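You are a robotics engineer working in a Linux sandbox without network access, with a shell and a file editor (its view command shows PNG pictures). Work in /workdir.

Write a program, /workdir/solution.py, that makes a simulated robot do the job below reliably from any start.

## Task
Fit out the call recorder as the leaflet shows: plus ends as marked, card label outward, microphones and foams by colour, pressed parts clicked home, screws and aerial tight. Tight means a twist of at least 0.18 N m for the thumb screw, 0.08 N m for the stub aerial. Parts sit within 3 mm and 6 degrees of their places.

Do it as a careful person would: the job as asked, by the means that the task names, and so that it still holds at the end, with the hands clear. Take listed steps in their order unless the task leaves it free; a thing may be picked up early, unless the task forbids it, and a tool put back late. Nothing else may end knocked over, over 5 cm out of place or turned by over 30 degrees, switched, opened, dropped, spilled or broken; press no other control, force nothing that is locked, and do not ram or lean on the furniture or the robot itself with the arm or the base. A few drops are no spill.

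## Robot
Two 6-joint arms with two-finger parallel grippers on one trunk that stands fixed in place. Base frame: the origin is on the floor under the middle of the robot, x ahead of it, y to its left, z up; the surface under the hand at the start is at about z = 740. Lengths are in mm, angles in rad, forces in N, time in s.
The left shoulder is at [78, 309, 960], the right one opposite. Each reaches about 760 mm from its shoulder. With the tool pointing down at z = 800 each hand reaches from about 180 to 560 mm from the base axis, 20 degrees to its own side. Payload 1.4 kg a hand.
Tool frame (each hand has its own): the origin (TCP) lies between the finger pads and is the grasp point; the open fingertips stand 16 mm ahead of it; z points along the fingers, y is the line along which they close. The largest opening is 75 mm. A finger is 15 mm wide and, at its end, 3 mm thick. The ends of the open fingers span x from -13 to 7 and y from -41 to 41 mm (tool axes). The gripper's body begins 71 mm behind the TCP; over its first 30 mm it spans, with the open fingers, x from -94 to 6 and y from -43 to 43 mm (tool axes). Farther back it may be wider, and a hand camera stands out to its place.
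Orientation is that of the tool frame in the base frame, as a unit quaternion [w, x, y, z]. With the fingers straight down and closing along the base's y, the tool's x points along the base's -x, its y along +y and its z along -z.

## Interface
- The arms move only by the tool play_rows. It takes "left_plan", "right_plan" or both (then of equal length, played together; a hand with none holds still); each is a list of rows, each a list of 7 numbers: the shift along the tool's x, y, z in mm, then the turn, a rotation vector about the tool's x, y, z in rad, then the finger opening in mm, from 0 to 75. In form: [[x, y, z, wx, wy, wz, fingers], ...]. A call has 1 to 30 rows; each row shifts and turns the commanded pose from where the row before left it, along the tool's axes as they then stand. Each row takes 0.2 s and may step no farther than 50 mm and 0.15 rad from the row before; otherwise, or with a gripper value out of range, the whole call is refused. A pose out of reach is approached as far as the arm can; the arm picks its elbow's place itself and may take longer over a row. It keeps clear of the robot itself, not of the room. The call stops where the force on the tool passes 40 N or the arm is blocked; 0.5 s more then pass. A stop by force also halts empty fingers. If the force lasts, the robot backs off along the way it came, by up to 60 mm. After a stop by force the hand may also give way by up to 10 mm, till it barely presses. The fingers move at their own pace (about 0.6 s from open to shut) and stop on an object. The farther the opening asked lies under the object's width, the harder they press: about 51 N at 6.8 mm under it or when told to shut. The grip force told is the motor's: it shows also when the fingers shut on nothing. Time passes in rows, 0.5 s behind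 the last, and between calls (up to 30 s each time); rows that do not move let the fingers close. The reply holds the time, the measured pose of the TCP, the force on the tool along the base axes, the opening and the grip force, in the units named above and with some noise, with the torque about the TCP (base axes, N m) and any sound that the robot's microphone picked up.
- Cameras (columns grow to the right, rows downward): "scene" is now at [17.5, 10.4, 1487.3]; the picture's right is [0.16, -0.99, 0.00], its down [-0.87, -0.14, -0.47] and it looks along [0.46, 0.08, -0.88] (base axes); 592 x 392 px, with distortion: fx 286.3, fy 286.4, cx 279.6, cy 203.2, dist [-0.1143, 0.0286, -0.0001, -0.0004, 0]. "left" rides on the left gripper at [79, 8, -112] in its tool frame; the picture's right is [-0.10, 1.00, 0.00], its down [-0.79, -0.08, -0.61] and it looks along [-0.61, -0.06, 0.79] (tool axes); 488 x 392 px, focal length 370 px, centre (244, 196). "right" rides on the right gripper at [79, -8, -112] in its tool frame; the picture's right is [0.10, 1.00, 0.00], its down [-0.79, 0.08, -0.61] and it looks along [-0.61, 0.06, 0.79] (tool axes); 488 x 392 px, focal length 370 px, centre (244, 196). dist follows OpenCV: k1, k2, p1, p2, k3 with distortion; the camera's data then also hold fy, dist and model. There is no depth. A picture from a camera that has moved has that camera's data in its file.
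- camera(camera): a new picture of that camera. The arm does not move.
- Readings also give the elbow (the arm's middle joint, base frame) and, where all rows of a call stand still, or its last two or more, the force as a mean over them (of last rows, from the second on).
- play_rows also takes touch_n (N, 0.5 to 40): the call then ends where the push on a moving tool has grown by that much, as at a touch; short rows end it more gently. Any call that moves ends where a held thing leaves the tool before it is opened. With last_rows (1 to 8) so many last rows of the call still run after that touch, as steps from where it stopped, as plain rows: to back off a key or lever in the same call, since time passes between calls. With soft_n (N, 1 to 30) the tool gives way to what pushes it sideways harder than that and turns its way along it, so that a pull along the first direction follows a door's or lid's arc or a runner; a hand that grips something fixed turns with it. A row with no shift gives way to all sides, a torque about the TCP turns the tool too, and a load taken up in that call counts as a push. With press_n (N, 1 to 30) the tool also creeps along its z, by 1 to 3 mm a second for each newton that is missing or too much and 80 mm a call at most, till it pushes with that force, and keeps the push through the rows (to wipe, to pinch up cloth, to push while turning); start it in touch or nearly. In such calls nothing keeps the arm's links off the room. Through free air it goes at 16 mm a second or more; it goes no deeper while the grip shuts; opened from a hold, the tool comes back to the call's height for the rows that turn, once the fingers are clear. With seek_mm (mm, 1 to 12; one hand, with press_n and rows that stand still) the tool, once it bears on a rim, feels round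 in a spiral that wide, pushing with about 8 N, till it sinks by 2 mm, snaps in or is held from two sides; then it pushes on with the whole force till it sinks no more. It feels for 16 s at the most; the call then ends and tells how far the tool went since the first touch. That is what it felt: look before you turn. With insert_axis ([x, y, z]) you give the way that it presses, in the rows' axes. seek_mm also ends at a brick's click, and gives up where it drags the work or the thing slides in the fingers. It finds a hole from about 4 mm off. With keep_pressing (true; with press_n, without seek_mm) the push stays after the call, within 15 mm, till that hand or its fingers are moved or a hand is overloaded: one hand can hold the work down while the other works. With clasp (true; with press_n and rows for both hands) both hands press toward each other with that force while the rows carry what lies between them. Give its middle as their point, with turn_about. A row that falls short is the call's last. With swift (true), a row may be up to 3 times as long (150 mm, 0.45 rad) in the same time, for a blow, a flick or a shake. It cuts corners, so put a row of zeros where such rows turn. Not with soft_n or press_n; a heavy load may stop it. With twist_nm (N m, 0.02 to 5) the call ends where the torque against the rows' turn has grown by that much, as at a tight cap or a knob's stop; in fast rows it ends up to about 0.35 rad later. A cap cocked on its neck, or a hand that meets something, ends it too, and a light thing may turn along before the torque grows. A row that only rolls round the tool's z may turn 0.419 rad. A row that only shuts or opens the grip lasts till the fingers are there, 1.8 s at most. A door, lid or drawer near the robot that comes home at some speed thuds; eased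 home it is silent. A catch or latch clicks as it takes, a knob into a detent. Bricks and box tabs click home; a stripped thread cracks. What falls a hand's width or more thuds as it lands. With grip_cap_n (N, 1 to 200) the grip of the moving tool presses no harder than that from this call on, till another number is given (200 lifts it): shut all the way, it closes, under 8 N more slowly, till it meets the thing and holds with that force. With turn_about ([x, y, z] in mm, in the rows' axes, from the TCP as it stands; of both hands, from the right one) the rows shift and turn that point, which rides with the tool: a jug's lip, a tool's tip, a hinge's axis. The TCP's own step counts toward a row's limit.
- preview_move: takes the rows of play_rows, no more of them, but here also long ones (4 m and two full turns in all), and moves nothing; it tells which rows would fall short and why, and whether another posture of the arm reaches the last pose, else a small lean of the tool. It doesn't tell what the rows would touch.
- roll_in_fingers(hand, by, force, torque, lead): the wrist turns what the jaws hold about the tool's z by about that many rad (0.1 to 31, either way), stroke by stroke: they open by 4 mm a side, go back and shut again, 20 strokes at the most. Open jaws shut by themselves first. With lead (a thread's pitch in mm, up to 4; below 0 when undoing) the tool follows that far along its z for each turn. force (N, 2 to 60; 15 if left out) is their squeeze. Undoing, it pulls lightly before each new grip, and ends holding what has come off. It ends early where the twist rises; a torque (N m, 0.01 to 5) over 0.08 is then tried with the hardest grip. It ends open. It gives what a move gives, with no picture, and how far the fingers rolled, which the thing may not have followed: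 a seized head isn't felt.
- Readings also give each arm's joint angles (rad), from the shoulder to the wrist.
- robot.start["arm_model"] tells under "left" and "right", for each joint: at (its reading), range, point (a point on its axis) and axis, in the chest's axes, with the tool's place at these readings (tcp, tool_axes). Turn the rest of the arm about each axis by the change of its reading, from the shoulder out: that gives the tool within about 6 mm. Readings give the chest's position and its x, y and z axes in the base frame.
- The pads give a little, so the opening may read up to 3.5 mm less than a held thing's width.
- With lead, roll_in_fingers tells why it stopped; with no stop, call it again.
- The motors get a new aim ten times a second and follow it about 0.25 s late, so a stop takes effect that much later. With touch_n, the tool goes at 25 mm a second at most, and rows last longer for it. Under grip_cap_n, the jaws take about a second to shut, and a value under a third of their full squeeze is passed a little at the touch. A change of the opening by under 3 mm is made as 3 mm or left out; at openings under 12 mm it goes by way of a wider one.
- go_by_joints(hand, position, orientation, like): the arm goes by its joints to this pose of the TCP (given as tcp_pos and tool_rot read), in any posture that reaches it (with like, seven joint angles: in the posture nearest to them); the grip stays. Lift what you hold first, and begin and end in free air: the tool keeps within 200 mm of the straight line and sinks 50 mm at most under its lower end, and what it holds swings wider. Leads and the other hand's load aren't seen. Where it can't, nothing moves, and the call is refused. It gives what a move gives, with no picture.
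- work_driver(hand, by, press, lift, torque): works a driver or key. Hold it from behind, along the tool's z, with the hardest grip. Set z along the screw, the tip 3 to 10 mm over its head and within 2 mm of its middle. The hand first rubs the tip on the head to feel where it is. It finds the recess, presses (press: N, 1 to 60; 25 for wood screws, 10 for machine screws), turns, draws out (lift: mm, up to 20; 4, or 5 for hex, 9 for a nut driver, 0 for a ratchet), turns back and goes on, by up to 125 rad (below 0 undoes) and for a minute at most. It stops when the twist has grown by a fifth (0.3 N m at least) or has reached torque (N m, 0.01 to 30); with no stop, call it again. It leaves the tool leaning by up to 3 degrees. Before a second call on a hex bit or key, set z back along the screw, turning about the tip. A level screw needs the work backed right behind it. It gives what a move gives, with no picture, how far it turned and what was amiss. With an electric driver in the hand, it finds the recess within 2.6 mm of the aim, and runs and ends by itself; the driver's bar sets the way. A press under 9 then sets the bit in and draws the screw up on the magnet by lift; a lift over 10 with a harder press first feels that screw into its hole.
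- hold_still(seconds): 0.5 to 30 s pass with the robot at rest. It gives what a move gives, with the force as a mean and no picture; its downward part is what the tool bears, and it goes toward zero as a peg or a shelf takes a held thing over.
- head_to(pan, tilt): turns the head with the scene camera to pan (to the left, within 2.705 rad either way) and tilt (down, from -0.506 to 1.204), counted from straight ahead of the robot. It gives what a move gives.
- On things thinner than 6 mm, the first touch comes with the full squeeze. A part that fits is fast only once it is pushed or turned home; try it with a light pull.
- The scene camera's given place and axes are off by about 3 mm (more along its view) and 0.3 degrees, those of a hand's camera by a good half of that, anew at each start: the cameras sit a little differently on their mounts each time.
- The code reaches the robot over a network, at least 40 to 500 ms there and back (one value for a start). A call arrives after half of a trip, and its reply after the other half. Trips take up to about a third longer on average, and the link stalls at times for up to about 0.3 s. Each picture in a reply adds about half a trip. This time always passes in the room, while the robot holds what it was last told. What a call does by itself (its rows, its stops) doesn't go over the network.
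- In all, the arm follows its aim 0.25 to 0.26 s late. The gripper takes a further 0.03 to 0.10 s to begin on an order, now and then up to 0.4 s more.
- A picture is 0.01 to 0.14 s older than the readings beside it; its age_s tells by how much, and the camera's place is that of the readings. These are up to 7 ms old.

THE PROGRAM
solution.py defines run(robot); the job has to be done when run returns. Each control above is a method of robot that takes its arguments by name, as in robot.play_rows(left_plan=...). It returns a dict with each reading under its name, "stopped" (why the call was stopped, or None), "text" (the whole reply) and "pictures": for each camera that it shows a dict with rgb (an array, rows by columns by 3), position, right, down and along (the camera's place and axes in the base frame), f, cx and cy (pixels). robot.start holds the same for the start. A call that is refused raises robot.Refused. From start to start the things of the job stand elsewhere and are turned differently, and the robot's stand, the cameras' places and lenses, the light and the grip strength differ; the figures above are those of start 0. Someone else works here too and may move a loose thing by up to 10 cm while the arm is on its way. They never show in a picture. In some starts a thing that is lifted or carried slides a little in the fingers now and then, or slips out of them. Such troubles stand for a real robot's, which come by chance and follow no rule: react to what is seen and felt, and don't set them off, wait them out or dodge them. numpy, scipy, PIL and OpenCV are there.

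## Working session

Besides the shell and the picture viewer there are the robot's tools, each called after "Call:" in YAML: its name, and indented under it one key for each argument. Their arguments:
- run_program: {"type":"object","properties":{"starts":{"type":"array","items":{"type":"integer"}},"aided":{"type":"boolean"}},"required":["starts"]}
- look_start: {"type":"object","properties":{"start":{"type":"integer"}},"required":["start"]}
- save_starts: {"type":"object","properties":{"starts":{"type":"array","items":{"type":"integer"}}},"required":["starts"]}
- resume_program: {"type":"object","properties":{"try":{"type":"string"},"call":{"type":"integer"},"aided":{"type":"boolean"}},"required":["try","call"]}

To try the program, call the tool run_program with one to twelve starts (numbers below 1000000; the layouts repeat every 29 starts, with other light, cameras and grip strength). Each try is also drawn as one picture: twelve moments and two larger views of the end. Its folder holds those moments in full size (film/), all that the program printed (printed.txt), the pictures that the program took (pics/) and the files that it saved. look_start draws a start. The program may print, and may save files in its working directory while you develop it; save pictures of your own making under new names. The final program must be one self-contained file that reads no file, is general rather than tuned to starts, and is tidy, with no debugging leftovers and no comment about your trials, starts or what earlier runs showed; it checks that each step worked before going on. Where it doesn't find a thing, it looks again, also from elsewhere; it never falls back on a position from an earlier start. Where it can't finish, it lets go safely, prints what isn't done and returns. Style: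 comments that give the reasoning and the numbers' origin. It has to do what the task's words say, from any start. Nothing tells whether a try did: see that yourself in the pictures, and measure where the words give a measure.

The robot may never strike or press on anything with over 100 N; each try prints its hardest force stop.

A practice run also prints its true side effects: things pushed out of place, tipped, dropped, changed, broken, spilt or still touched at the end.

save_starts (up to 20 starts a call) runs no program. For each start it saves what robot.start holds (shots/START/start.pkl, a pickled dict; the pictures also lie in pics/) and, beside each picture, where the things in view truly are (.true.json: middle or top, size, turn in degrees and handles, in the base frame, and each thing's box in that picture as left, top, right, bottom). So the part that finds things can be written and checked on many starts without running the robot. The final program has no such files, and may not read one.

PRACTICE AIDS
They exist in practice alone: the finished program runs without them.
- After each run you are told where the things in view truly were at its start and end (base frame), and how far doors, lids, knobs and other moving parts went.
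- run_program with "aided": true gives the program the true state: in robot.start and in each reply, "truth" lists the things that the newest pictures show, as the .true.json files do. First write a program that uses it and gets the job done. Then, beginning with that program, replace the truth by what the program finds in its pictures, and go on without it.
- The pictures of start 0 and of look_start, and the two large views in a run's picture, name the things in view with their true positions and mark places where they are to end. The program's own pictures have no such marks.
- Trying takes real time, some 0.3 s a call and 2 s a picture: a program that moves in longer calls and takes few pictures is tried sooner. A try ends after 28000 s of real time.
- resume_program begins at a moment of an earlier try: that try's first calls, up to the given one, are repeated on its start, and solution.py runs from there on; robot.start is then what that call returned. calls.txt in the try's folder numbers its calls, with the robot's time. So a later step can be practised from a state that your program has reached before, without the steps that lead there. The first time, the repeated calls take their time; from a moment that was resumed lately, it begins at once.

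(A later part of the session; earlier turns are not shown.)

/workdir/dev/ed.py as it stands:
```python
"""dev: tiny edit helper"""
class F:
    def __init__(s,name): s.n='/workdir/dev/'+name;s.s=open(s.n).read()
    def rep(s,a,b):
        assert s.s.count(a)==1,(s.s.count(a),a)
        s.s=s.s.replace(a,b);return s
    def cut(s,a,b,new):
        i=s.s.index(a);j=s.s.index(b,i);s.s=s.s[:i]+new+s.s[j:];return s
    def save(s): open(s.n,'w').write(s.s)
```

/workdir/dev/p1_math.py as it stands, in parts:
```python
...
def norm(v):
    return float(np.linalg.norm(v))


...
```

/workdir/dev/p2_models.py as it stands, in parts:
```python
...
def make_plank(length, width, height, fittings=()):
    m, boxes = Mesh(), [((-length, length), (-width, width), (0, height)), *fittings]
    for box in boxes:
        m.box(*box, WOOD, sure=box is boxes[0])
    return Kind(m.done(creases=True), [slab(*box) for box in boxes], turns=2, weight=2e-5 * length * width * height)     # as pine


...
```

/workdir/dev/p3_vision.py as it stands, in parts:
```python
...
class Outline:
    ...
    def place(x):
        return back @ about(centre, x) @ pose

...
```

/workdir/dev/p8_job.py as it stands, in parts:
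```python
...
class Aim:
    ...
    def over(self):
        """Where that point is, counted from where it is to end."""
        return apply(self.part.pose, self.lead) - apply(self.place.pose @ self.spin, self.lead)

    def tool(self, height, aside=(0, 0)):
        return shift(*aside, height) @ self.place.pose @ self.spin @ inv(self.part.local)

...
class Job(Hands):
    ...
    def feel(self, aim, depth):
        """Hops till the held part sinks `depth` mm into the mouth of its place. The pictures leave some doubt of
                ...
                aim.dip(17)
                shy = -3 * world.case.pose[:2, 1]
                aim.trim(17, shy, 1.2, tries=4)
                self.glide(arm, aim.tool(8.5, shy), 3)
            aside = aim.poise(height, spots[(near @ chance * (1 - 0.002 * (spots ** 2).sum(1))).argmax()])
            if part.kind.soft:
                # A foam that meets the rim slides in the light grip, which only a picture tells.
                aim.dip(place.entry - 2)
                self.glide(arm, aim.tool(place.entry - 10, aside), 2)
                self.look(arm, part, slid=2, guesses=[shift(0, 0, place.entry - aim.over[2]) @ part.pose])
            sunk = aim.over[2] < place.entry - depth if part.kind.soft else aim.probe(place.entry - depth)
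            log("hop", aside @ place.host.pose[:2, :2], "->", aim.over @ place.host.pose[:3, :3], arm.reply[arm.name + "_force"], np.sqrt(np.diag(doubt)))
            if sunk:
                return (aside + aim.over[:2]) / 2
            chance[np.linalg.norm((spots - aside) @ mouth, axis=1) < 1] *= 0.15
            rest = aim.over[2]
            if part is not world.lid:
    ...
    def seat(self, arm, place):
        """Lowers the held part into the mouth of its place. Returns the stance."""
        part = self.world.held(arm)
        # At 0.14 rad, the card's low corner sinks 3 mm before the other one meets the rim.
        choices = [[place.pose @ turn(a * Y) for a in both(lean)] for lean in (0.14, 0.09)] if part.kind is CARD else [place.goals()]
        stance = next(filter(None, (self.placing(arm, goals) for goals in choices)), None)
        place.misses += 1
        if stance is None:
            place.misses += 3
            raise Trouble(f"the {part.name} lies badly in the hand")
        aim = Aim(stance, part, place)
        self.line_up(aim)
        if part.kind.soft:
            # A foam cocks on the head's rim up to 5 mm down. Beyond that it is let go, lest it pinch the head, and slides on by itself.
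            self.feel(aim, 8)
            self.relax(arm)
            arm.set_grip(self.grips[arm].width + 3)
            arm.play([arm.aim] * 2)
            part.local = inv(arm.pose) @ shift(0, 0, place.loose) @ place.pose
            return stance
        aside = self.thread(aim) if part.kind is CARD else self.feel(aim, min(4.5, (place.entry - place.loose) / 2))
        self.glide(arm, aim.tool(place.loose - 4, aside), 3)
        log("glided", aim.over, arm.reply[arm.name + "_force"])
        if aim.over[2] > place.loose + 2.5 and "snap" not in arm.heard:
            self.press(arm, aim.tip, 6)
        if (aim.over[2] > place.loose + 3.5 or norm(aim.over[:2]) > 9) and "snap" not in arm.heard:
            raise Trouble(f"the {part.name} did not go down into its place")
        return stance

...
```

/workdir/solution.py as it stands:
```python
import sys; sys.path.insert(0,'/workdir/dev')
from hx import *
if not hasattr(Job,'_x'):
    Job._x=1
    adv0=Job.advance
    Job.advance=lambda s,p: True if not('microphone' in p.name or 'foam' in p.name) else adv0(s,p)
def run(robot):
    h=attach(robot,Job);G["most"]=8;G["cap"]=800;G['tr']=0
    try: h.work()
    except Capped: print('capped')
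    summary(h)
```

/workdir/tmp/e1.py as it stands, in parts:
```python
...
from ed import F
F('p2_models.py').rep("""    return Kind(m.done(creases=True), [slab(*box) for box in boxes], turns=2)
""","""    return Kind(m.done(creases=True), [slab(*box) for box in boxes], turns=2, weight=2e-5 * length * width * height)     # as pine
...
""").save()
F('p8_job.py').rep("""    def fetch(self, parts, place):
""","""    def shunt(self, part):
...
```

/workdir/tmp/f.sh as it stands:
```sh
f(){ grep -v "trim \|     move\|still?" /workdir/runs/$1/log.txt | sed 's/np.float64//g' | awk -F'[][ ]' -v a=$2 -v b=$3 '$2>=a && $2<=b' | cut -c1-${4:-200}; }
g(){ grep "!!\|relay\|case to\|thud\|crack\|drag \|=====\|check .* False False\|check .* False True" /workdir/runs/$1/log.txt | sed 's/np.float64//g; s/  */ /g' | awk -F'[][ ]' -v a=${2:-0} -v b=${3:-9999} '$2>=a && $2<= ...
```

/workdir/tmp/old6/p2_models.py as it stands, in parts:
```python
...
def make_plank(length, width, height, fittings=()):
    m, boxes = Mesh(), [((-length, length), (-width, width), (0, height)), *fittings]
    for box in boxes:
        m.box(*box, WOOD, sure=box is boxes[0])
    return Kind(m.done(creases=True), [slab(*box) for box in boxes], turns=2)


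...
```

Call:
run_program:
  starts: [89,115,60,92]
  aided: true

```text
start 89: the program ran to its end; ended at 771 s after 446 calls; force stops 0; side effects: none; picture: runs/035_start89/film.png
truly, at the start (base frame, mm): recorder case middle [506.0, -158.0, 764.0], turned -88.0 degrees; drier canister middle [674.0, -80.0, 755.0], turned -109.0 degrees; recorder lid middle [664.0, 257.0, 760.0], turned -81.0 degrees; recorder cell middle [334.0, 3.0, 753.0], turned -178.0 degrees; recorder cell middle [660.0, -218.0, 753.0], turned -98.0 degrees; recorder cell middle [470.0, 42.0, 762.0], turned 47.0 degrees; recorder cell middle [312.0, 116.0, 753.0], turned -92.0 degrees; memory card middle [442.0, 196.0, 765.0], turned -94.0 degrees; thumb screw middle [277.0, -415.0, 753.0], turned 95.0 degrees; thumb screw middle [352.0, -591.0, 752.0], turned -150.0 degrees; stub aerial middle [532.0, -522.0, 804.0], turned -111.0 degrees; red microphone middle [626.0, -392.0, 750.0], turned -166.0 degrees; yellow microphone middle [568.0, -423.0, 790.0], turned -111.0 degrees; red foam windshield middle [531.0, -344.0, 790.0], turned -111.0 degrees; yellow foam windshield middle [509.0, -400.0, 790.0], turned -111.0 degrees; drilled block middle [529.0, -440.0, 759.0], turned -111.0 degrees
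truly, at the end (base frame, mm): recorder case middle [348.0, -124.0, 764.0], turned 180.0 degrees; drier canister middle [674.0, -80.0, 755.0], turned -109.0 degrees; recorder lid middle [664.0, 257.0, 760.0], turned -81.0 degrees; recorder cell middle [334.0, 3.0, 753.0], turned -178.0 degrees; recorder cell middle [660.0, -218.0, 753.0], turned -98.0 degrees; recorder cell middle [470.0, 42.0, 762.0], turned 47.0 degrees; recorder cell middle [312.0, 116.0, 753.0], turned -92.0 degrees; memory card middle [442.0, 196.0, 765.0], turned -94.0 degrees; thumb screw middle [277.0, -415.0, 753.0], turned 95.0 degrees; thumb screw middle [352.0, -591.0, 752.0], turned -150.0 degrees; stub aerial middle [478.0, -503.0, 804.0], turned -109.0 degrees; red microphone middle [433.0, -184.0, 801.0], turned 121.0 degrees; yellow microphone middle [263.0, -183.0, 801.0], turned 11.0 degrees; red foam windshield middle [433.0, -184.0, 829.0], turned -74.0 degrees; yellow foam windshield middle [263.0, -183.0, 829.0], turned -94.0 degrees; drilled block middle [472.0, -422.0, 759.0], turned -109.0 degrees
t 771 calls 446 undone ['cell', 'cell', 'cell', 'cell', 'card', 'drier', 'lid', 'thumb screw', 'thumb screw', 'aerial']

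start 115: the program ran to its end; ended at 611 s after 332 calls; force stops 0; side effects: none; picture: runs/035_start115/film.png
truly, at the start (base frame, mm): recorder case middle [446.0, 119.0, 764.0], turned 9.0 degrees; drier canister middle [647.0, 420.0, 755.0], turned 85.0 degrees; recorder lid middle [802.0, 387.0, 760.0], turned 104.0 degrees; recorder cell middle [436.0, 353.0, 761.0], turned -8.0 degrees; recorder cell middle [350.0, 388.0, 753.0], turned 151.0 degrees; recorder cell middle [666.0, 333.0, 753.0], turned -139.0 degrees; recorder cell middle [638.0, 155.0, 753.0], turned -144.0 degrees; memory card middle [471.0, 420.0, 765.0], turned -89.0 degrees; thumb screw middle [279.0, -174.0, 753.0], turned -10.0 degrees; thumb screw middle [512.0, -377.0, 749.0], turned -93.0 degrees; stub aerial middle [542.0, -250.0, 804.0], turned -90.0 degrees; red microphone middle [588.0, -100.0, 750.0], turned -27.0 degrees; yellow microphone middle [540.0, -145.0, 790.0], turned -90.0 degrees; red foam windshield middle [477.0, -85.0, 790.0], turned -90.0 degrees; yellow foam windshield middle [477.0, -145.0, 790.0], turned -90.0 degrees; cell board middle [508.0, 343.0, 750.0], turned -89.0 degrees
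truly, at the end (base frame, mm): recorder case middle [311.0, 3.0, 764.0], turned -90.0 degrees; drier canister middle [647.0, 420.0, 755.0], turned 85.0 degrees; recorder lid middle [802.0, 387.0, 760.0], turned 104.0 degrees; recorder cell middle [436.0, 353.0, 761.0], turned -8.0 degrees; recorder cell middle [350.0, 388.0, 753.0], turned 151.0 degrees; recorder cell middle [666.0, 333.0, 753.0], turned -139.0 degrees; recorder cell middle [638.0, 155.0, 753.0], turned -144.0 degrees; memory card middle [471.0, 420.0, 765.0], turned -89.0 degrees; thumb screw middle [279.0, -174.0, 753.0], turned -10.0 degrees; thumb screw middle [512.0, -377.0, 749.0], turned -93.0 degrees; stub aerial middle [542.0, -250.0, 804.0], turned -90.0 degrees; red microphone middle [371.0, 88.0, 801.0], turned 143.0 degrees; yellow microphone middle [372.0, -82.0, 801.0], turned -89.0 degrees; red foam windshield middle [371.0, 88.0, 829.0], turned 159.0 degrees; yellow foam windshield middle [372.0, -82.0, 829.0], turned -76.0 degrees
t 611 calls 332 undone ['cell', 'cell', 'cell', 'cell', 'card', 'drier', 'lid', 'thumb screw', 'thumb screw', 'aerial']

start 60: the program ran to its end; ended at 1170 s after 664 calls; force stops 0; side effects: none; picture: runs/035_start60/film.png
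truly, at the start (base frame, mm): recorder case middle [506.0, -158.0, 764.0], turned -88.0 degrees; drier canister middle [674.0, -80.0, 755.0], turned -109.0 degrees; recorder lid middle [664.0, 257.0, 760.0], turned -81.0 degrees; recorder cell middle [334.0, 3.0, 753.0], turned -178.0 degrees; recorder cell middle [660.0, -218.0, 753.0], turned -98.0 degrees; recorder cell middle [470.0, 42.0, 762.0], turned 47.0 degrees; recorder cell middle [312.0, 116.0, 753.0], turned -92.0 degrees; memory card middle [442.0, 196.0, 765.0], turned -94.0 degrees; thumb screw middle [277.0, -415.0, 753.0], turned 95.0 degrees; thumb screw middle [352.0, -591.0, 752.0], turned -150.0 degrees; stub aerial middle [532.0, -522.0, 804.0], turned -111.0 degrees; red microphone middle [626.0, -392.0, 750.0], turned -166.0 degrees; red foam windshield middle [531.0, -344.0, 790.0], turned -111.0 degrees; cell board middle [472.0, 116.0, 750.0], turned -94.0 degrees; drilled block middle [529.0, -440.0, 759.0], turned -111.0 degrees
truly, at the end (base frame, mm): recorder case middle [351.0, -120.0, 764.0], turned 180.0 degrees; drier canister middle [674.0, -80.0, 755.0], turned -109.0 degrees; recorder lid middle [664.0, 257.0, 760.0], turned -81.0 degrees; recorder cell middle [334.0, 3.0, 753.0], turned -178.0 degrees; recorder cell middle [660.0, -218.0, 753.0], turned -98.0 degrees; recorder cell middle [470.0, 42.0, 762.0], turned 47.0 degrees; recorder cell middle [312.0, 116.0, 753.0], turned -92.0 degrees; memory card middle [442.0, 196.0, 765.0], turned -94.0 degrees; thumb screw middle [277.0, -415.0, 753.0], turned 95.0 degrees; thumb screw middle [352.0, -591.0, 752.0], turned -150.0 degrees; stub aerial middle [480.0, -504.0, 804.0], turned -109.0 degrees; red microphone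 middle [436.0, -180.0, 801.0], turned 3.0 degrees; yellow microphone middle [266.0, -180.0, 801.0], turned -3.0 degrees; red foam windshield middle [436.0, -180.0, 829.0], turned -72.0 degrees; yellow foam windshield middle [266.0, -180.0, 829.0], turned 102.0 degrees
t 1169 calls 664 undone ['cell', 'cell', 'cell', 'cell', 'card', 'drier', 'lid', 'thumb screw', 'thumb screw', 'aerial']

start 92: the program ran to its end; ended at 879 s after 548 calls; force stops 0; side effects: none; picture: runs/035_start92/film.png
truly, at the start (base frame, mm): recorder case middle [694.0, 59.0, 764.0], turned 28.0 degrees; drier canister middle [475.0, 329.0, 755.0], turned -108.0 degrees; recorder lid middle [777.0, 362.0, 760.0], turned -179.0 degrees; recorder cell middle [341.0, 329.0, 753.0], turned -57.0 degrees; recorder cell middle [395.0, 102.0, 753.0], turned -84.0 degrees; recorder cell middle [525.0, 326.0, 762.0], turned -47.0 degrees; recorder cell middle [435.0, 13.0, 753.0], turned -20.0 degrees; memory card middle [544.0, 394.0, 765.0], turned -93.0 degrees; thumb screw middle [477.0, -243.0, 770.0], turned -104.0 degrees; thumb screw middle [473.0, -362.0, 752.0], turned -111.0 degrees; stub aerial middle [526.0, -302.0, 804.0], turned -104.0 degrees; red microphone middle [719.0, -120.0, 750.0], turned -79.0 degrees; yellow microphone middle [669.0, -234.0, 750.0], turned -134.0 degrees; red foam windshield middle [503.0, -126.0, 790.0], turned -104.0 degrees; yellow foam windshield middle [489.0, -184.0, 790.0], turned -104.0 degrees; cell board middle [576.0, 314.0, 750.0], turned -93.0 degrees
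truly, at the end (base frame, mm): recorder case middle [365.0, -5.0, 764.0], turned 93.0 degrees; drier canister middle [475.0, 329.0, 755.0], turned -108.0 degrees; recorder lid middle [777.0, 362.0, 760.0], turned -179.0 degrees; recorder cell middle [341.0, 329.0, 753.0], turned -57.0 degrees; recorder cell middle [420.0, 173.0, 753.0], turned -91.0 degrees; recorder cell middle [525.0, 326.0, 762.0], turned -47.0 degrees; recorder cell middle [353.0, -201.0, 753.0], turned 0.0 degrees; memory card middle [544.0, 394.0, 765.0], turned -93.0 degrees; thumb screw middle [477.0, -243.0, 770.0], turned -104.0 degrees; thumb screw middle [473.0, -362.0, 752.0], turned -111.0 degrees; stub aerial middle [526.0, -302.0, 804.0], turned -104.0 degrees; yellow microphone middle [301.0, 77.0, 801.0], turned 50.0 degrees; red foam windshield middle [309.0, -93.0, 829.0], turned -102.0 degrees; yellow foam windshield middle [301.0, 77.0, 829.0], turned -54.0 degrees
t 880 calls 548 undone ['cell', 'cell', 'cell', 'cell', 'card', 'drier', 'lid', 'thumb screw', 'thumb screw', 'aerial']
```

```bash
cd /workdir && . tmp/f.sh; for s in 89 115 60 92; do echo == $s; g 035_start$s 0 999 190; grep "dragg" runs/035_start$s/log.txt | sed 's/np.float64//g' | cut -c1-150; done
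```

```text
== 89
[41 97] case to [ 350. -125.] 3.14 right 45 [-0.02 0.5 -0.87] []
[73 153] ===== yellow microphone yellow microphone right 3.5 [ 0.47 -0.2 -0.86] [568.0, -423.0, 790.0] yaw -111.0 tilt 0
[108 206] check yellow microphone False False 0 True [1.11 1.39 0.01] [263.0, -183.0, 802.0] yaw 11.0 tilt 0 [348.0, -124.0, 764.0] yaw 180.0 tilt 0
[131 237] ===== red microphone red microphone right 6.6 [ 0.48 0.03 -0.87] None
[137 248] !! Trying again: the red microphone is not where it was
[239 460] !! Trying again: the red microphone is out of reach
[245 481] drag block right -1.35 [-35.45 13.7 -0.02] [ 0.37 -0.12 -0.92] [-0.88 0.27 -0.39] [ 65.21 -25.2 5.08] [529.0, -440.0, 759.0] yaw -111.0 tilt 0
[261 505] ===== red microphone red microphone right 9.8 [ 0.41 0.48 -0.78] [626.0, -392.0, 750.0] yaw -166.0 tilt 94
[303 567] check red microphone False False 0 True [0.82 3.24 0.03] [433.0, -185.0, 802.0] yaw 121.0 tilt 0 [348.0, -124.0, 764.0] yaw 180.0 tilt 0
[327 606] ===== red foam red foam right 2.4 [-0. 0. -1.] [473.0, -327.0, 790.0] yaw -110.0 tilt 0
[372 667] check red foam False False 0 True [1.07 1.12 0.01] [433.0, -185.0, 830.0] yaw -74.0 tilt 0 [348.0, -124.0, 764.0] yaw 180.0 tilt 0
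[384 684] ===== yellow foam yellow foam right 2.3 [-0. 0. -1.] [452.0, -383.0, 790.0] yaw -109.0 tilt 0
[430 742] check yellow foam False False 0 True [0.29 1.54 0. ] [263.0, -183.0, 830.0] yaw -94.0 tilt 0 [348.0, -124.0, 764.0] yaw 180.0 tilt 0
[446 771] !! Not fitted: cell, cell, cell, cell, card, drier, lid, thumb screw, thumb screw, aerial
[249 488]  dragging [ 64.2  -25.24   7.  ] [-2.9, 1.8, 1.9]
[250 489]  dragging [ 63.53 -25.46   6.95] [1.5, -0.2, 3.4]
[251 492]  dragging [  8.19  -7.26 -12.51] [7.6, -4.1, 5.6]
[256 498] dragged True [-54.46  20.04  -0.02] [472.0, -422.0, 759.0] yaw -109.0 tilt 0
== 115
[40 99] case to [310. 0.] -1.57 left 45 [-0. 0. -1.] []
[63 143] ===== yellow microphone yellow microphone right 3.3 [-0. 0.01 -1. ] [540.0, -145.0, 790.0] yaw -90.0 tilt 0
[100 214] relay red microphone right 20.0 [ 360. -167.48 752.25] [-0. -1. -0.07]
[130 273] ===== red microphone red microphone right 4.8 [ 0.01 0.64 -0.77] [363.0, -200.0, 750.0] yaw -6.0 tilt 94
[168 330] check red microphone False False 0 True [0.76 2.07 0.01] [371.0, 88.0, 802.0] yaw 143.0 tilt 0 [311.0, 3.0, 764.0] yaw -90.0 tilt 0
[190 373] ===== red foam red foam right 2.8 [-0. 0.01 -1. ] [477.0, -85.0, 790.0] yaw -90.0 tilt 0
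[248 464] check red foam False False 0 True [0.54 1.39 0. ] [371.0, 88.0, 830.0] yaw 159.0 tilt 0 [311.0, 3.0, 764.0] yaw -90.0 tilt 0
[263 495] ===== yellow foam yellow foam right 2.4 [-0.01 0.01 -1. ] [477.0, -145.0, 790.0] yaw -90.0 tilt 0
[316 578] check yellow foam False False 0 True [0.64 1.4 0. ] [372.0, -82.0, 830.0] yaw -76.0 tilt 0 [311.0, 3.0, 764.0] yaw -90.0 tilt 0
[332 611] !! Not fitted: cell, cell, cell, cell, card, drier, lid, thumb screw, thumb screw, aerial
== 60
[50 139] case to [ 350. -125.] 3.14 right 45 [-0.02 0.5 -0.87] []
[80 200] ===== yellow microphone yellow microphone right 3.5 [ 0.47 -0.15 -0.87] [568.0, -423.0, 790.0] yaw -111.0 tilt 0
[117 263] check yellow microphone False False 0 True [0.59 0.79 0.03] [266.0, -180.0, 802.0] yaw -3.0 tilt 0 [351.0, -120.0, 764.0] yaw -180.0 tilt 0
[141 302] !! Trying again: the red microphone is out of reach
[148 327] drag block right -1.35 [-35.51 13.52 -0. ] [ 0.37 -0.12 -0.92] [-0.88 0.27 -0.39] [ 65.33 -24.88 5.08] [529.0, -440.0, 759.0] yaw -111.0 tilt 0
[166 356] ===== red microphone red microphone right 10.2 [ 0.41 0.5 -0.77] [626.0, -392.0, 750.0] yaw -166.0 tilt 94
[210 431] !! Trying again: the red microphone did not go down into its place
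[231 463] !! Trying again: the red microphone did not go down into its place
[278 535] !! Trying again: the red microphone did not go down into its place
[296 565] ===== red microphone red microphone right 5.6 [-0.05 0.63 -0.77] [310.0, 244.0, 750.0] yaw -171.0 tilt 95
[339 633] !! Trying again: the red microphone did not go down into its place
[371 683] !! Trying again: the red microphone did not go down into its place
[395 719] !! Trying again: the red microphone did not go down into its place
[417 768] ===== red microphone red microphone left 6.0 [ 0.2 0.59 -0.78] [289.0, 264.0, 750.0] yaw -28.0 tilt 94
[502 904] check red microphone False False 0 True [0.3 2.29 0.01] [436.0, -180.0, 802.0] yaw 2.0 tilt 0 [351.0, -120.0, 764.0] yaw 180.0 tilt 0
[528 954] ===== red foam red foam right 2.4 [ 0. -0.01 -1. ] [475.0, -327.0, 790.0] yaw -109.0 tilt 0
[590 1045] check red foam False False 0 True [0.36 1.33 0.01] [436.0, -180.0, 830.0] yaw -71.0 tilt 0 [351.0, -120.0, 764.0] yaw 180.0 tilt 0
[605 1068] ===== yellow foam yellow foam right 2.3 [-0.01 -0.01 -1. ] [455.0, -383.0, 790.0] yaw -109.0 tilt 0
[648 1138] check yellow foam False False 0 True [0.57 1.29 0.01] [266.0, -181.0, 830.0] yaw 102.0 tilt 0 [351.0, -120.0, 764.0] yaw 180.0 tilt 0
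[664 1169] !! Not fitted: cell, cell, cell, cell, card, drier, lid, thumb screw, thumb screw, aerial
[152 334]  dragging [ 65.88 -25.48   5.43] [-2.3, 0.9, 1.0]
[153 335]  dragging [ 64.69 -25.43   5.16] [1.9, -0.5, 2.4]
[154 339]  dragging [ 11.43  -6.44 -11.76] [8.6, -3.3, 4.6]
[161 348] dragged True [-51.9   18.83  -0.01] [474.0, -422.0, 759.0] yaw -109.0 tilt 0
== 92
[41 90] case to [370. 75.] 1.83 left 2.8 [ 0.3 -0.57 -0.77] ['cell 2', 'cell 3']
[41 90] relay cell 2 left 4.6 [ 342.99 -137.01 752.71] [ 0.71 0.71 -0. ]
[48 108] !! Trying again: the cell 2 is not where it was
[54 116] case to [370. 0.] 1.57 left 2.8 [ 0.3 -0.57 -0.77] ['cell 3']
[54 116] relay cell 3 right 5.4 [ 360. -224.05 752.71] [ 0. 1. -0.]
[67 145] !! Trying again: stopped in row 10 (right hand): the held thing left the tool; the commanded pose is now the measured one
[73 153] case to [370. 0.] 1.57 left 2.8 [ 0.3 -0.57 -0.77] ['cell 3']
[73 153] relay cell 3 right 5.3 [ 335.95 -200. 752.71] [ 1. 0. -0.]
[98 190] case to [370. 0.] 1.57 left 2.8 [ 0.3 -0.57 -0.77] []
[124 238] relay yellow microphone right 15.5 [552.52 -0. 752.25] [-1. 0. -0.07]
[157 296] ===== yellow microphone yellow microphone left 5.8 [ 0.48 -0. -0.88] [518.0, -2.0, 750.0] yaw -117.0 tilt 94
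[211 377] check yellow microphone False False 0 True [1.17 1.85 0.01] [308.0, 78.0, 802.0] yaw 48.0 tilt 0 [369.0, -6.0, 764.0] yaw 91.0 tilt 0
[239 429] drag red microphone right -0.25 [-79.67 -46. 0. ] [ 0.75 0.21 -0.62] [-0.27 0.96 -0. ] [23.24 13.42 5.31] [719.0, -120.0, 750.0] yaw -79.0 tilt 94
[255 457] relay red microphone right 15.2 [297. 137. 752.25] [ 0.71 0.71 -0.07]
[280 498] ===== red microphone red microphone left 5.5 [-0.35 -0.35 -0.87] [325.0, 158.0, 750.0] yaw 127.0 tilt 94
[316 558] check red microphone False False 0 True [1.84 1.98 0.01] [310.0, -92.0, 802.0] yaw 94.0 tilt 0 [369.0, -6.0, 764.0] yaw 91.0 tilt 0
[339 598] ===== red foam red foam right 2.5 [ 0. -0. -1.] [503.0, -126.0, 790.0] yaw -104.0 tilt 0
[398 669] check red foam False False 0 True [0.77 1.16 0. ] [310.0, -92.0, 830.0] yaw -104.0 tilt 0 [369.0, -6.0, 764.0] yaw 91.0 tilt 0
[410 684] ===== yellow foam yellow foam right 2.6 [ 0. -0.02 -1. ] [489.0, -184.0, 790.0] yaw -104.0 tilt 0
[458 748] !! Trying again: the yellow foam did not find its way in
[464 756] !! Trying again: there is no way for the arm
[479 776] ===== yellow foam yellow foam left 2.9 [ 0.43 -0.25 -0.87] [520.0, 1.0, 760.0] yaw -36.0 tilt 0
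[533 853] check yellow foam False False 0 True [0.46 1.07 0.01] [301.0, 77.0, 830.0] yaw -54.0 tilt 0 [365.0, -5.0, 764.0] yaw 93.0 tilt 0
[548 880] !! Not fitted: cell, cell, cell, cell, card, drier, lid, thumb screw, thumb screw, aerial
[245 438]  dragging [23.23 11.76  6.33] [-2.2, -1.2, 2.9]
[246 439]  dragging [23.18 11.74  5.42] [1.8, 0.9, 3.4]
[247 444]  dragging [-53.59 -31.41   7.05] [3.6, 1.3, 0.6]
[252 450] dragged True [-83.66 -33.18   1.55] [636.0, -155.0, 750.0] yaw 52.0 tilt 94
```

```bash
cd /workdir && . tmp/f.sh; f 035_start60 166 420 190 | grep -v "look\|bear" | sed 's/  */ /g' | head -70
```

```text
[166 356] inspect right [ 478.81 -422.81 754.94] doubt: ['leaflet'] ov/0166.jpg
[166 356] ===== red microphone red microphone right 10.2 [ 0.41 0.5 -0.77] [626.0, -392.0, 750.0] yaw -166.0 tilt 94
[177 377] at grip 14 [ 0.14 0.93 -1.47 -0. 0. 0. ]
[178 379] shut 14.4 51.9
[179 382] lifted [ 8.97 4.62 7.56 -0.02 0.02 0.02]
[183 385] in hand [ 0.02 0.08 -1.32 0. 0.02 0. ] red microphone:[-0.5 -3.6 2.5]
[183 385] advance red microphone
[190 399] in hand [ 0.03 -0.14 -0.78 0. 0.02 0. ] case:[-0.4 -0.2 0.9] red microphone:[-1.3 1.5 5.9]
[198 412] hop [-0.5 -0.19] -> [-1.45 2.05 14.15] [-2.3, 0.8, 4.2] [1.12 1.14]
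[207 425] hop [1.3 0.35] -> [1.55 0.6 6.96] [-0.8, -1.5, 1.0] [1.12 1.14]
[208 427] glided [0.01 0.15 5.07] [-3.9, 2.0, 6.0]
[210 431] !! Trying again: the red microphone did not go down into its place
[214 437] advance red microphone
[221 446] in hand [ 0.42 -0.41 -0.32 -0. 0.02 -0. ] case:[-0.4 -0.2 0.8] red microphone:[-0.9 1.8 6.1]
[225 453] hop [-0.44 -0.43] -> [-1.13 1.62 14.32] [-3.9, 0.2, 4.8] [1.09 1.11]
[228 458] hop [0.49 0.12] -> [0.93 1.18 7.17] [-0.5, -0.3, 2.0] [1.09 1.11]
[229 460] glided [-0.01 -0.41 5.18] [-3.0, 2.2, 6.4]
[231 463] !! Trying again: the red microphone did not go down into its place
[235 469] advance red microphone
[242 478] in hand [ 0.59 -0.47 -0.11 -0. 0.02 -0. ] case:[-0.4 -0.2 0.7] red microphone:[-1.3 1.5 6.3]
[250 491] hop [-0.35 -0.3 ] -> [-1.6 1.48 14.69] [-3.0, 1.1, 5.6] [1.08 1.09]
[256 501] hop [0.86 0.65] -> [-0.2 1.87 13.93] [-1.4, 0.0, 4.3] [1.08 1.09]
[268 519] hop [-0.69 1.26] -> [-1.83 2.12 14.79] [-2.9, 1.4, 6.4] [1.08 1.09]
[275 530] hop [ 1.09 -1.69] -> [1. 0.32 6.34] [-1.8, 0.0, 3.0] [1.08 1.09]
[276 532] glided [ 0.49 -0.79 5.66] [-3.2, 1.7, 6.7]
[278 535] !! Trying again: the red microphone did not go down into its place
[282 541] advance red microphone
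[287 553] down [-5.62 1.07 -2.48 -0. -0.01 -0.01] [-3.7, -4.5, 3.0]
[296 565] advance red microphone
[296 565] ===== red microphone red microphone right 5.6 [-0.05 0.63 -0.77] [310.0, 244.0, 750.0] yaw -171.0 tilt 95
[315 595] at grip 14 [-0.89 0.14 -1.71 0.03 0.02 0.01]
[316 596] shut 14.8 52.4
[317 599] lifted [ 9.96 4.75 5.85 -0.01 0.02 0. ]
[323 604] in hand [-1. 0.02 -0.74 0. 0.02 0. ] red microphone:[ 4.8 -1.3 8.6]
[323 604] advance red microphone
[330 617] in hand [-0.65 -0.05 -0.76 0. 0.02 0. ] case:[ 1.8 -1.2 0.6] red microphone:[1.1 0.5 5.1]
[333 623] hop [-0.16 -0.25] -> [-0.76 2.16 14.04] [-3.9, 0.4, 6.2] [1.11 1.14]
[336 628] hop [0.03 0.64] -> [1.47 1.6 5.69] [-0.6, -1.6, 0.9] [1.11 1.14]
[337 630] glided [ 0.08 -0.28 5.64] [-1.1, 3.3, 2.7]
[339 633] !! Trying again: the red microphone did not go down into its place
[343 639] advance red microphone
[350 648] in hand [-0.61 -0.24 -0.7 -0. 0.02 0. ] case:[ 1.8 -1.2 0.5] red microphone:[0.9 0.3 5.8]
[355 657] hop [-0.15 -0.17] -> [-1.02 1.96 14.14] [-4.4, 0.5, 6.6] [1.09 1.11]
[364 671] hop [0.16 0.79] -> [-1.2 2.59 14.3 ] [-3.2, 1.0, 6.8] [1.09 1.11]
[368 677] hop [ 0.72 -1.11] -> [1.98 0.37 7. ] [-1.0, 0.5, 1.6] [1.09 1.11]
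[369 679] glided [ 0.25 -1.92 4.91] [-2.3, 3.1, 5.5]
[371 683] !! Trying again: the red microphone did not go down into its place
[375 689] advance red microphone
[382 697] in hand [-0.62 -0.28 -0.92 -0. 0.02 0. ] case:[ 1.8 -1.3 0.4] red microphone:[0.8 0.5 5.9]
[386 705] hop [-0.53 -0.12] -> [-1.27 2.05 13.95] [-1.6, 1.0, 4.7] [1.07 1.1 ]
[392 714] hop [1.23 0.22] -> [1.33 0.68 5.68] [-1.9, 0.1, 1.1] [1.07 1.1 ]
[393 716] glided [0.15 0.19 4.95] [-4.6, -1.2, 4.9]
[395 719] !! Trying again: the red microphone did not go down into its place
[399 725] advance red microphone
[405 742] down [-4.2 2.97 -3.42 -0. -0.01 -0. ] [-2.3, -3.7, 0.5]
[412 752] advance red microphone
[417 768] lost red microphone
[417 768] inspect left [323.35 243.67 763.07] doubt: ['leaflet'] ov/0417.jpg
[417 768] ===== red microphone red microphone left 6.0 [ 0.2 0.59 -0.78] [289.0, 264.0, 750.0] yaw -28.0 tilt 94
```

```bash
cd /workdir && . tmp/f.sh; f 035_start92 410 480 190 | sed 's/  */ /g' | head -50
```

```text
[410 684] look right [('case', (0.65), (0.55)), ('red foam', (0.7), (1.0))] ov/0410.jpg
[410 684] check red foam True True 1 True [ 0.16 -0.77 0.01] [310.0, -91.0, 829.0] yaw -104.0 tilt 0 [369.0, -6.0, 764.0] yaw 91.0 tilt 0
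[410 684] advance yellow foam
[410 684] ===== yellow foam yellow foam right 2.6 [ 0. -0.02 -1. ] [489.0, -184.0, 790.0] yaw -104.0 tilt 0
[415 696] look right [('yellow foam', (0.47), (1.0))] ov/0415.jpg
[418 699] look right [('yellow foam', (0.49), (1.0))] ov/0418.jpg
[420 703] at grip 14 [ 0.35 -0.38 -0.83 -0. -0. 0. ]
[423 707] pinch 30.8 31.1
[426 710] pinch 30.3 30.1
[426 710] shut 30.1 0.8
[427 713] lifted [ 1.54 -3.82 3.53 0.01 0. 0. ]
[429 714] look right [('yellow foam', (0.75), (0.88))] ov/0429.jpg
[429 714] in hand [ 1.63 0.04 0.24 0. -0.01 -0. ] yellow foam:[ 2.1 -0.1 1.3]
[429 714] advance yellow foam
[432 719] look right [('case', (0.63), (0.66)), ('yellow foam', (0.79), (0.88))] ov/0432.jpg
[436 722] look right [('case', (0.57), (0.66)), ('yellow foam', (0.82), (0.88))] ov/0436.jpg
[436 722] in hand [ 1.64 0.06 0.14 0. -0.01 -0. ] case:[-1.7 -0.6 0.3] yellow foam:[-2. -0.5 0.5]
[441 729] look right [('yellow foam', (0.78), (0.88))] ov/0441.jpg
[441 729] hop [-0.39 -0.03] -> [ 0.05 0.08 16.03] [1.7, 2.2, -0.6] [1.23 1.21]
[450 738] look right [('yellow foam', (0.65), (0.87))] ov/0450.jpg
[450 738] hop [1.13 0.43] -> [-0.46 1.14 19.5 ] [-0.8, 0.8, 1.9] [1.23 1.21]
[457 746] look right [('yellow foam', (0.56), (0.87))] ov/0457.jpg
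[457 746] hop [0.8 0.12] -> [-0.46 1.27 16.04] [2.2, 1.6, -0.1] [1.23 1.21]
[458 748] !! Trying again: the yellow foam did not find its way in
[461 752] advance yellow foam
[464 756] look right [('yellow foam', (0.58), (0.84))] ov/0464.jpg
[464 756] !! Trying again: there is no way for the arm
[467 760] advance yellow foam
[470 764] look right [('yellow foam', (0.83), (0.85))] ov/0470.jpg
[472 768] down [-0.77 0.85 -0.98 -0. 0. -0. ] [-2.1, -1.4, 0.0]
[479 776] look right [('yellow foam', (0.63), (1.0))] ov/0479.jpg
[479 776] advance yellow foam
[479 776] ===== yellow foam yellow foam left 2.9 [ 0.43 -0.25 -0.87] [520.0, 1.0, 760.0] yaw -36.0 tilt 0
```

```bash
cd /workdir && for d in runs/035_*; do echo == $d; awk '/===== .* foam/{p=1} p' $d/log.txt | grep "hop\|=====\|in hand" | sed 's/np.float64//g; s/  */ /g' | cut -c1-130; done; cat tmp/t10.py
```

```text
== runs/035_start115
[190 373] ===== red foam red foam right 2.8 [-0. 0.01 -1. ] [477.0, -85.0, 790.0] yaw -90.0 tilt 0
[215 415] in hand [-0.19 0.12 -0.02 0. 0.01 -0. ] red foam:[-1. 0. 0.4]
[223 431] in hand [-0.31 0.11 -0.1 0. 0.01 -0. ] case:[-1.6 -0.5 0.2] red foam:[-2.3 -0.5 -1.1]
[228 438] hop [ 0.53 -0.34] -> [-0.86 0.08 18.23] [2.3, 3.6, 0.8] [1.3 1.13]
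[239 453] hop [-0.71 0.59] -> [ 0.13 0.2 13.83] [1.8, 4.1, -0.1] [1.3 1.13]
[263 495] ===== yellow foam yellow foam right 2.4 [-0.01 0.01 -1. ] [477.0, -145.0, 790.0] yaw -90.0 tilt 0
[287 541] in hand [-1.3 0. 4.31 -0. 0. -0. ] yellow foam:[-2.1 -0.7 -0. ]
[294 551] in hand [-1.29 0.03 4.25 0. 0. -0. ] case:[-1.6 -0.5 0.2] yellow foam:[-2.2 -0.8 -0.9]
[299 558] hop [0.08 0.19] -> [ 0.52 0.87 18.76] [0.2, -0.2, 2.6] [1.22 1.21]
[307 567] hop [-0.63 -0.89] -> [ 0.33 0.42 13.98] [0.8, -1.1, 2.0] [1.22 1.21]
== runs/035_start60
[528 954] ===== red foam red foam right 2.4 [ 0. -0.01 -1. ] [475.0, -327.0, 790.0] yaw -109.0 tilt 0
[561 1005] in hand [ 2.2 -0.01 1.04 -0. -0.01 0. ] red foam:[ 1.4 -2.3 0.4]
[570 1017] in hand [ 2.14 -0.03 0.94 -0. -0.01 -0. ] case:[ 1.9 -1.6 0.2] red foam:[ 1.8 -1.6 -0.6]
[577 1028] hop [ 0.47 -0.45] -> [ 0.28 -0.83 13.53] [1.0, 0.6, 1.4] [1.19 1.21]
[605 1068] ===== yellow foam yellow foam right 2.3 [-0.01 -0.01 -1. ] [455.0, -383.0, 790.0] yaw -109.0 tilt 0
[626 1101] in hand [ 0.58 0.08 -0.02 0. -0.03 -0. ] yellow foam:[ 1.8 -2. 0.3]
[634 1118] in hand [ 0.27 0.15 0.07 0. -0.02 -0. ] case:[ 1.9 -1.5 0.1] yellow foam:[ 1.9 -1.2 -0.2]
[639 1125] hop [-0.6 -0.26] -> [ 0.32 0.25 11.96] [2.2, 0.7, 1.1] [1.19 1.2 ]
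== runs/035_start89
[327 606] ===== red foam red foam right 2.4 [-0. 0. -1.] [473.0, -327.0, 790.0] yaw -110.0 tilt 0
[351 640] in hand [ 1.4 0. -0.56 -0. -0.01 -0. ] red foam:[ 1.4 -2.1 -0.1]
[358 650] in hand [ 1.31 -0.03 -0.44 -0. -0.01 -0. ] case:[ 1.9 -0.7 0. ] red foam:[ 2.2 -0.6 -0.4]
[363 656] hop [0.29 0.13] -> [-0.19 -0. 15.11] [0.7, 0.4, 0.9] [1.18 1.21]
[384 684] ===== yellow foam yellow foam right 2.3 [-0. 0. -1.] [452.0, -383.0, 790.0] yaw -109.0 tilt 0
[409 715] in hand [0.17 0.02 1.5 0. 0. 0. ] yellow foam:[ 1.4 -1.3 -0.5]
[416 725] in hand [-0.01 0.02 1.77 0. 0. 0. ] case:[ 1.9 -0.7 -0.1] yellow foam:[ 1.1 -0.2 -0.6]
[421 732] hop [0.17 0.58] -> [-0. 0.49 14.19] [0.6, 1.0, -0.8] [1.12 1.27]
== runs/035_start92
[339 598] ===== red foam red foam right 2.5 [ 0. -0. -1.] [503.0, -126.0, 790.0] yaw -104.0 tilt 0
[361 626] in hand [-0.18 0.11 -0.48 0. 0.02 -0. ] red foam:[-0.4 -1.3 -0. ]
[368 635] in hand [-0.09 0.16 -0.69 0.01 0.02 -0. ] case:[-1.5 -0.6 0.1] red foam:[-1.1 -0.5 0.2]
[373 641] hop [-0.32 -0.31] -> [-0.27 -0.64 19.68] [1.4, 0.8, 0.9] [1.2 1.21]
[382 651] hop [0.99 0.68] -> [ 0.36 0.9 20.57] [-0.8, 0.7, 2.1] [1.2 1.21]
[389 659] hop [-1.03 0.27] -> [ 0. 0.28 13.85] [0.7, -0.3, 1.6] [1.2 1.21]
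[410 684] ===== yellow foam yellow foam right 2.6 [ 0. -0.02 -1. ] [489.0, -184.0, 790.0] yaw -104.0 tilt 0
[429 714] in hand [ 1.63 0.04 0.24 0. -0.01 -0. ] yellow foam:[ 2.1 -0.1 1.3]
[436 722] in hand [ 1.64 0.06 0.14 0. -0.01 -0. ] case:[-1.7 -0.6 0.3] yellow foam:[-2. -0.5 0.5]
[441 729] hop [-0.39 -0.03] -> [ 0.05 0.08 16.03] [1.7, 2.2, -0.6] [1.23 1.21]
[450 738] hop [1.13 0.43] -> [-0.46 1.14 19.5 ] [-0.8, 0.8, 1.9] [1.23 1.21]
[457 746] hop [0.8 0.12] -> [-0.46 1.27 16.04] [2.2, 1.6, -0.1] [1.23 1.21]
[479 776] ===== yellow foam yellow foam left 2.9 [ 0.43 -0.25 -0.87] [520.0, 1.0, 760.0] yaw -36.0 tilt 0
[512 827] in hand [ 2.43 0.1 2.68 0.01 0. -0.01] yellow foam:[-1.1 -0.5 0.6]
[519 837] in hand [ 2.08 0.19 2.98 0.02 -0. -0.01] case:[-0.1 -1.6 0.3] yellow foam:[-0.9 -0.7 1.6]
[524 843] hop [0.09 0.16] -> [-1.04 -0.44 10.54] [-0.2, -0.1, 1.9] [1.3 1.42]
import sys,re; sys.path.insert(0,'/workdir/dev')
from rv import *
for s in (87,92,94,96,97,103,104,107,110,112,115):
    run=f'034_start{s}';L=open(f'/workdir/runs/{run}/log.txt').read().split('\n');col=None
    for l in L:
        m=re.match(r'\[(\d+) \d+\] (.*)',l)
        if not m: continue
        n,t=int(m[1]),m[2]
        if t.startswith('====='): col=t.split()[1] if ' foam' in t else None
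        if col and (t.startswith('hop') or (t.startswith('in hand') and 'case' in t)):
            v,P=view_of(run,n);T=P['things'][col+' foam'];M=P['things'][col+' microphone']
            tf=[x for x in P['truth'] if x['name'].startswith(col+' foam')];tm=[x for x in P['truth'] if x['name'].startswith(col+' mic')]
            c=apply(T,FOAMS[col].middle);mc=apply(M,MICROPHONES[col].middle)
            if tf and tm:
                print(s,n,col[:3],t[:3],'bel',(c-mc).round(1),'tilt',round(np.degrees(np.arccos(T[2,2]))),'true',np.array(tf[0]['centre'])-tm[0]['centre'],'tilt',tf[0]['tilt'],'w',P['widths'],'tool',P['tool'][:3,2].round(2))
            else: print(s,n,col,t[:3],tf and tf[0]['centre'],tm)
        if col and t.startswith('check') and ' False False 0' in t: print('       ->',t[:90])
```

```bash
cd /workdir && sed -e 's/for s in (87,.*/for s in (89,115,60,92):/' -e 's/034_start/035_start/' -e "s/,'w',P\['widths'\].*))$/)/" tmp/t10.py > tmp/t16.py && python tmp/t16.py 2>&1 | cut -c1-140
```

```text
89 358 red in  bel [-1.3 -1.  57.9] tilt 0 true [-2. -2. 58.] tilt 1
89 363 red hop bel [ 0.3 -0.3 43.5] tilt 1 true [ 0. -1. 44.] tilt 2
       -> check red foam False False 0 True [1.07 1.12 0.01] [433.0, -185.0, 830.0] yaw -74.0 tilt 0
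89 416 yel in  bel [-2.3 -1.  55.7] tilt 1 true [-2. -2. 56.] tilt 1
89 421 yel hop bel [-0.1 -0.6 42.6] tilt 1 true [ 0. -1. 43.] tilt 4
       -> check yellow foam False False 0 True [0.29 1.54 0.  ] [263.0, -183.0, 830.0] yaw -94.0 til
115 223 red in  bel [ 0.3  0.9 59. ] tilt 0 true [ 1.  1. 60.] tilt 0
115 228 red hop bel [ 0.2  1.  46.6] tilt 1 true [ 2.  1. 48.] tilt 5
115 239 red hop bel [ 2.  -0.6 42.1] tilt 6 true [ 3. -1. 43.] tilt 10
       -> check red foam False False 0 True [0.54 1.39 0.  ] [371.0, 88.0, 830.0] yaw 159.0 tilt 0 [
115 294 yel in  bel [-1.   1.6 56.2] tilt 0 true [-1.  2. 57.] tilt 0
115 299 yel hop bel [ 1.3 -0.8 47.2] tilt 1 true [-1.  1. 45.] tilt 3
115 307 yel hop bel [ 0.1  0.1 42.4] tilt 1 true [-1.  1. 41.] tilt 7
       -> check yellow foam False False 0 True [0.64 1.4  0.  ] [372.0, -82.0, 830.0] yaw -76.0 tilt
60 570 red in  bel [-1.   0.4 58.5] tilt 0 true [-1.  0. 59.] tilt 0
60 577 red hop bel [-0.6  1.2 41.9] tilt 1 true [ 0.  0. 43.] tilt 2
       -> check red foam False False 0 True [0.36 1.33 0.01] [436.0, -180.0, 830.0] yaw -71.0 tilt 0
60 634 yel in  bel [-4.9 -0.4 55.2] tilt 1 true [-5. -1. 55.] tilt 1
60 639 yel hop bel [-0.3 -0.4 40.4] tilt 0 true [ 0. -1. 40.] tilt 1
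       -> check yellow foam False False 0 True [0.57 1.29 0.01] [266.0, -181.0, 830.0] yaw 102.0 til
92 368 red in  bel [ 0.9  0.1 56.9] tilt 1 true [ 1. -1. 57.] tilt 1
92 373 red hop bel [ 1.8 -1.  48. ] tilt 4 true [ 2. -2. 49.] tilt 5
92 382 red hop bel [-1.4  1.3 48.9] tilt 3 true [-2.  2. 48.] tilt 10
92 389 red hop bel [-0.1  0.1 42.2] tilt 0 true [ 0.  0. 42.] tilt 2
       -> check red foam False False 0 True [0.77 1.16 0.  ] [310.0, -92.0, 830.0] yaw -104.0 tilt 0
92 436 yel in  bel [ 2.3 -0.9 58.3] tilt 0 true [ 3. -1. 58.] tilt 1
92 441 yel hop bel [ 1.  -0.6 44.4] tilt 3 true [ 2. -1. 44.] tilt 7
92 450 yel hop bel [ 1.5  1.7 47.6] tilt 9 true [ 1.  3. 49.] tilt 7
92 457 yel hop bel [ 1.9 -0.2 44.2] tilt 9 true [ 0.  0. 45.] tilt 0
92 519 yel in  bel [-0.6  1.9 55.4] tilt 1 true [ 0.  1. 54.] tilt 2
92 524 yel hop bel [-0.8  0.9 38.8] tilt 7 true [-1.  1. 39.] tilt 5
       -> check yellow foam False False 0 True [0.46 1.07 0.01] [301.0, 77.0, 830.0] yaw -54.0 tilt 
```

```bash
cd /workdir && cat > tmp/e2.py <<'EOF'
import sys; sys.path.insert(0,'/workdir/dev')
from ed import F
F('p2_models.py').rep(""", turns=2, weight=2e-5 * length * width * height)     # as pine
""",""", turns=2)
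""").save()
F('p8_job.py').rep("self.feel(aim, 8)","self.feel(aim, 7.5)").rep("aim.tool(place.entry - 10, aside), 2)","aim.tool(place.entry - 11, aside), 2)").rep(
"""        if (aim.over[2] > place.loose + 3.5 or norm(aim.over[:2]) > 9) and "snap" not in arm.heard:
""","""        doubt = np.clip((place.entry - place.loose) / 2, 3.5, 5)       # a picture may misjudge the height by 3 mm
        if (aim.over[2] > place.loose + doubt or norm(aim.over[:2]) > 9) and "snap" not in arm.heard:
""").save()
EOF
python tmp/e2.py; . tmp/f.sh; f 035_start89 128 245 170 | sed 's/  */ /g' | head -40
```

```text
[131 237] look right [('case', (0.67), (0.64)), ('yellow microphone', (0.58), (1.0))] ov/0131.jpg
[131 237] check yellow microphone True True 1 True [1.79 0.52 0.05] [263.0, -183.0, 801.0] yaw 11.0 tilt 0 [348.0, -124.0, 764.0] yaw 180.0 tilt 0
[131 237] advance red microphone
[131 237] ===== red microphone red microphone right 6.6 [ 0.48 0.03 -0.87] None
[135 246] look right [('red microphone', 0.0, (0.99))] ov/0135.jpg
[137 248] realigned False [-0.32 0.75 -1.54 0. 0.01 0. ] ov/0137.jpg
[137 248] !! Trying again: the red microphone is not where it was
[140 253] advance red microphone
[143 257] lost red microphone
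[143 257] inspect right [ 520.8 -270.18 750.26] doubt: ['leaflet', 'red microphone'] ov/0143.jpg
[146 262] lost red microphone
[146 262] inspect right [ 393.54 -210.96 750. ] doubt: ['leaflet', 'red microphone'] ov/0146.jpg
[149 266] lost red microphone
[149 266] inspect right [314.74 -9.68 750. ] doubt: ['leaflet', 'red microphone'] ov/0149.jpg
[149 266] lost red microphone
[152 275] survey ov/0152.jpg
[158 286] lost red microphone
[158 286] inspect left [ 203.74 -114.91 750. ] doubt: ['leaflet', 'red microphone'] ov/0158.jpg
[162 296] survey ov/0162.jpg
[162 296] lost red microphone
[165 303] inspect right [ 250. -200. 755.] doubt: ['leaflet', 'red microphone'] ov/0165.jpg
[168 308] inspect right [250. 50. 755.] doubt: ['leaflet', 'red microphone'] ov/0168.jpg
[171 313] lost red microphone
[171 313] inspect right [351.02 -18.3 750. ] doubt: ['leaflet', 'red microphone'] ov/0171.jpg
[171 313] lost red microphone
[175 328] inspect left [300. 50. 755.] doubt: ['leaflet', 'red microphone'] ov/0175.jpg
[178 333] inspect left [250. 150. 755.] doubt: ['leaflet', 'red microphone'] ov/0178.jpg
[182 346] inspect right [ 450. -150. 755.] doubt: ['leaflet', 'red microphone'] ov/0182.jpg
[182 346] lost red microphone
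[187 352] inspect right [ 350. -300. 755.] doubt: ['leaflet', 'red microphone'] ov/0187.jpg
[190 358] inspect right [ 250. -300. 755.] doubt: ['leaflet', 'red microphone'] ov/0190.jpg
[197 376] inspect left [ 500. -150. 755.] doubt: ['leaflet', 'red microphone'] ov/0197.jpg
[197 376] lost red microphone
[200 380] inspect left [500. 50. 755.] doubt: ['leaflet', 'red microphone'] ov/0200.jpg
[203 384] inspect left [ 550. -100. 755.] doubt: ['leaflet', 'red microphone'] ov/0203.jpg
[206 389] inspect left [350. 250. 755.] doubt: ['leaflet', 'red microphone'] ov/0206.jpg
[211 394] inspect left [550. 150. 755.] doubt: ['leaflet', 'red microphone'] ov/0211.jpg
[214 399] inspect left [250. 250. 755.] doubt: ['leaflet', 'red microphone'] ov/0214.jpg
[217 403] inspect left [550. 250. 755.] doubt: ['leaflet', 'red microphone'] ov/0217.jpg
[220 407] inspect left [350. 350. 755.] doubt: ['leaflet', 'red microphone'] ov/0220.jpg
```

```bash
cd /workdir && cat dev/build.py dev/head.txt && python dev/build.py tmp/final.py && wc tmp/final.py && awk 'length>130{n++} length>140{m++} END{print n, m}' tmp/final.py; python -m pyflakes tmp/final.py 2>&1 | head; python -m pycodestyle --version 2>&1 | head -1
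```

```text
"""dev: joins the parts into one self-contained file"""
import re,sys,ast
out=[]
for n in ('p1_math','p2_models','p3_vision','p4_arm','p5_world','p6_plan','p7_hands','p8_job'):
    lines=[l for l in open(f'/workdir/dev/{n}.py').read().split('\n')
           if not(re.match(r'from p\d_',l) or '# DEV' in l or re.match(r'\s*log\(',l))]
    out.append('\n'.join(lines).strip('\n'))
text=open('/workdir/dev/head.txt').read()+'\n\n\n'.join(out)+'\n\n\ndef run(robot):\n    Job(robot).work()\n'
text=re.sub(r'\n{4,}','\n\n\n',text);text=re.sub(r'\n\n\n(?=    )','\n\n',text)
ast.parse(text)
assert not re.search(r'\b(log|errs|truth_line|peek)\(',re.sub(r'np\.log\w*\(','',text))
open(sys.argv[1] if len(sys.argv)>1 else '/workdir/solution.py','w').write(text);print(len(text.split('\n')),'lines')
"""Fits out the call recorder: cells, card, drier, lid, thumb screws, aerial, microphones, foams.

The robot keeps one belief of where its hands and all things truly are, and mends it with each
picture by fitting models of the things to the picture's edges. Each step plans a grip from that
belief, is checked by click, twist or eye, and is tried anew from a fresh look if it has failed.
"""
2783 lines
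  2782  19251 147881 tmp/final.py
13 3
python3.13: No module named pyflakes
python3.13: No module named pycodestyle
```

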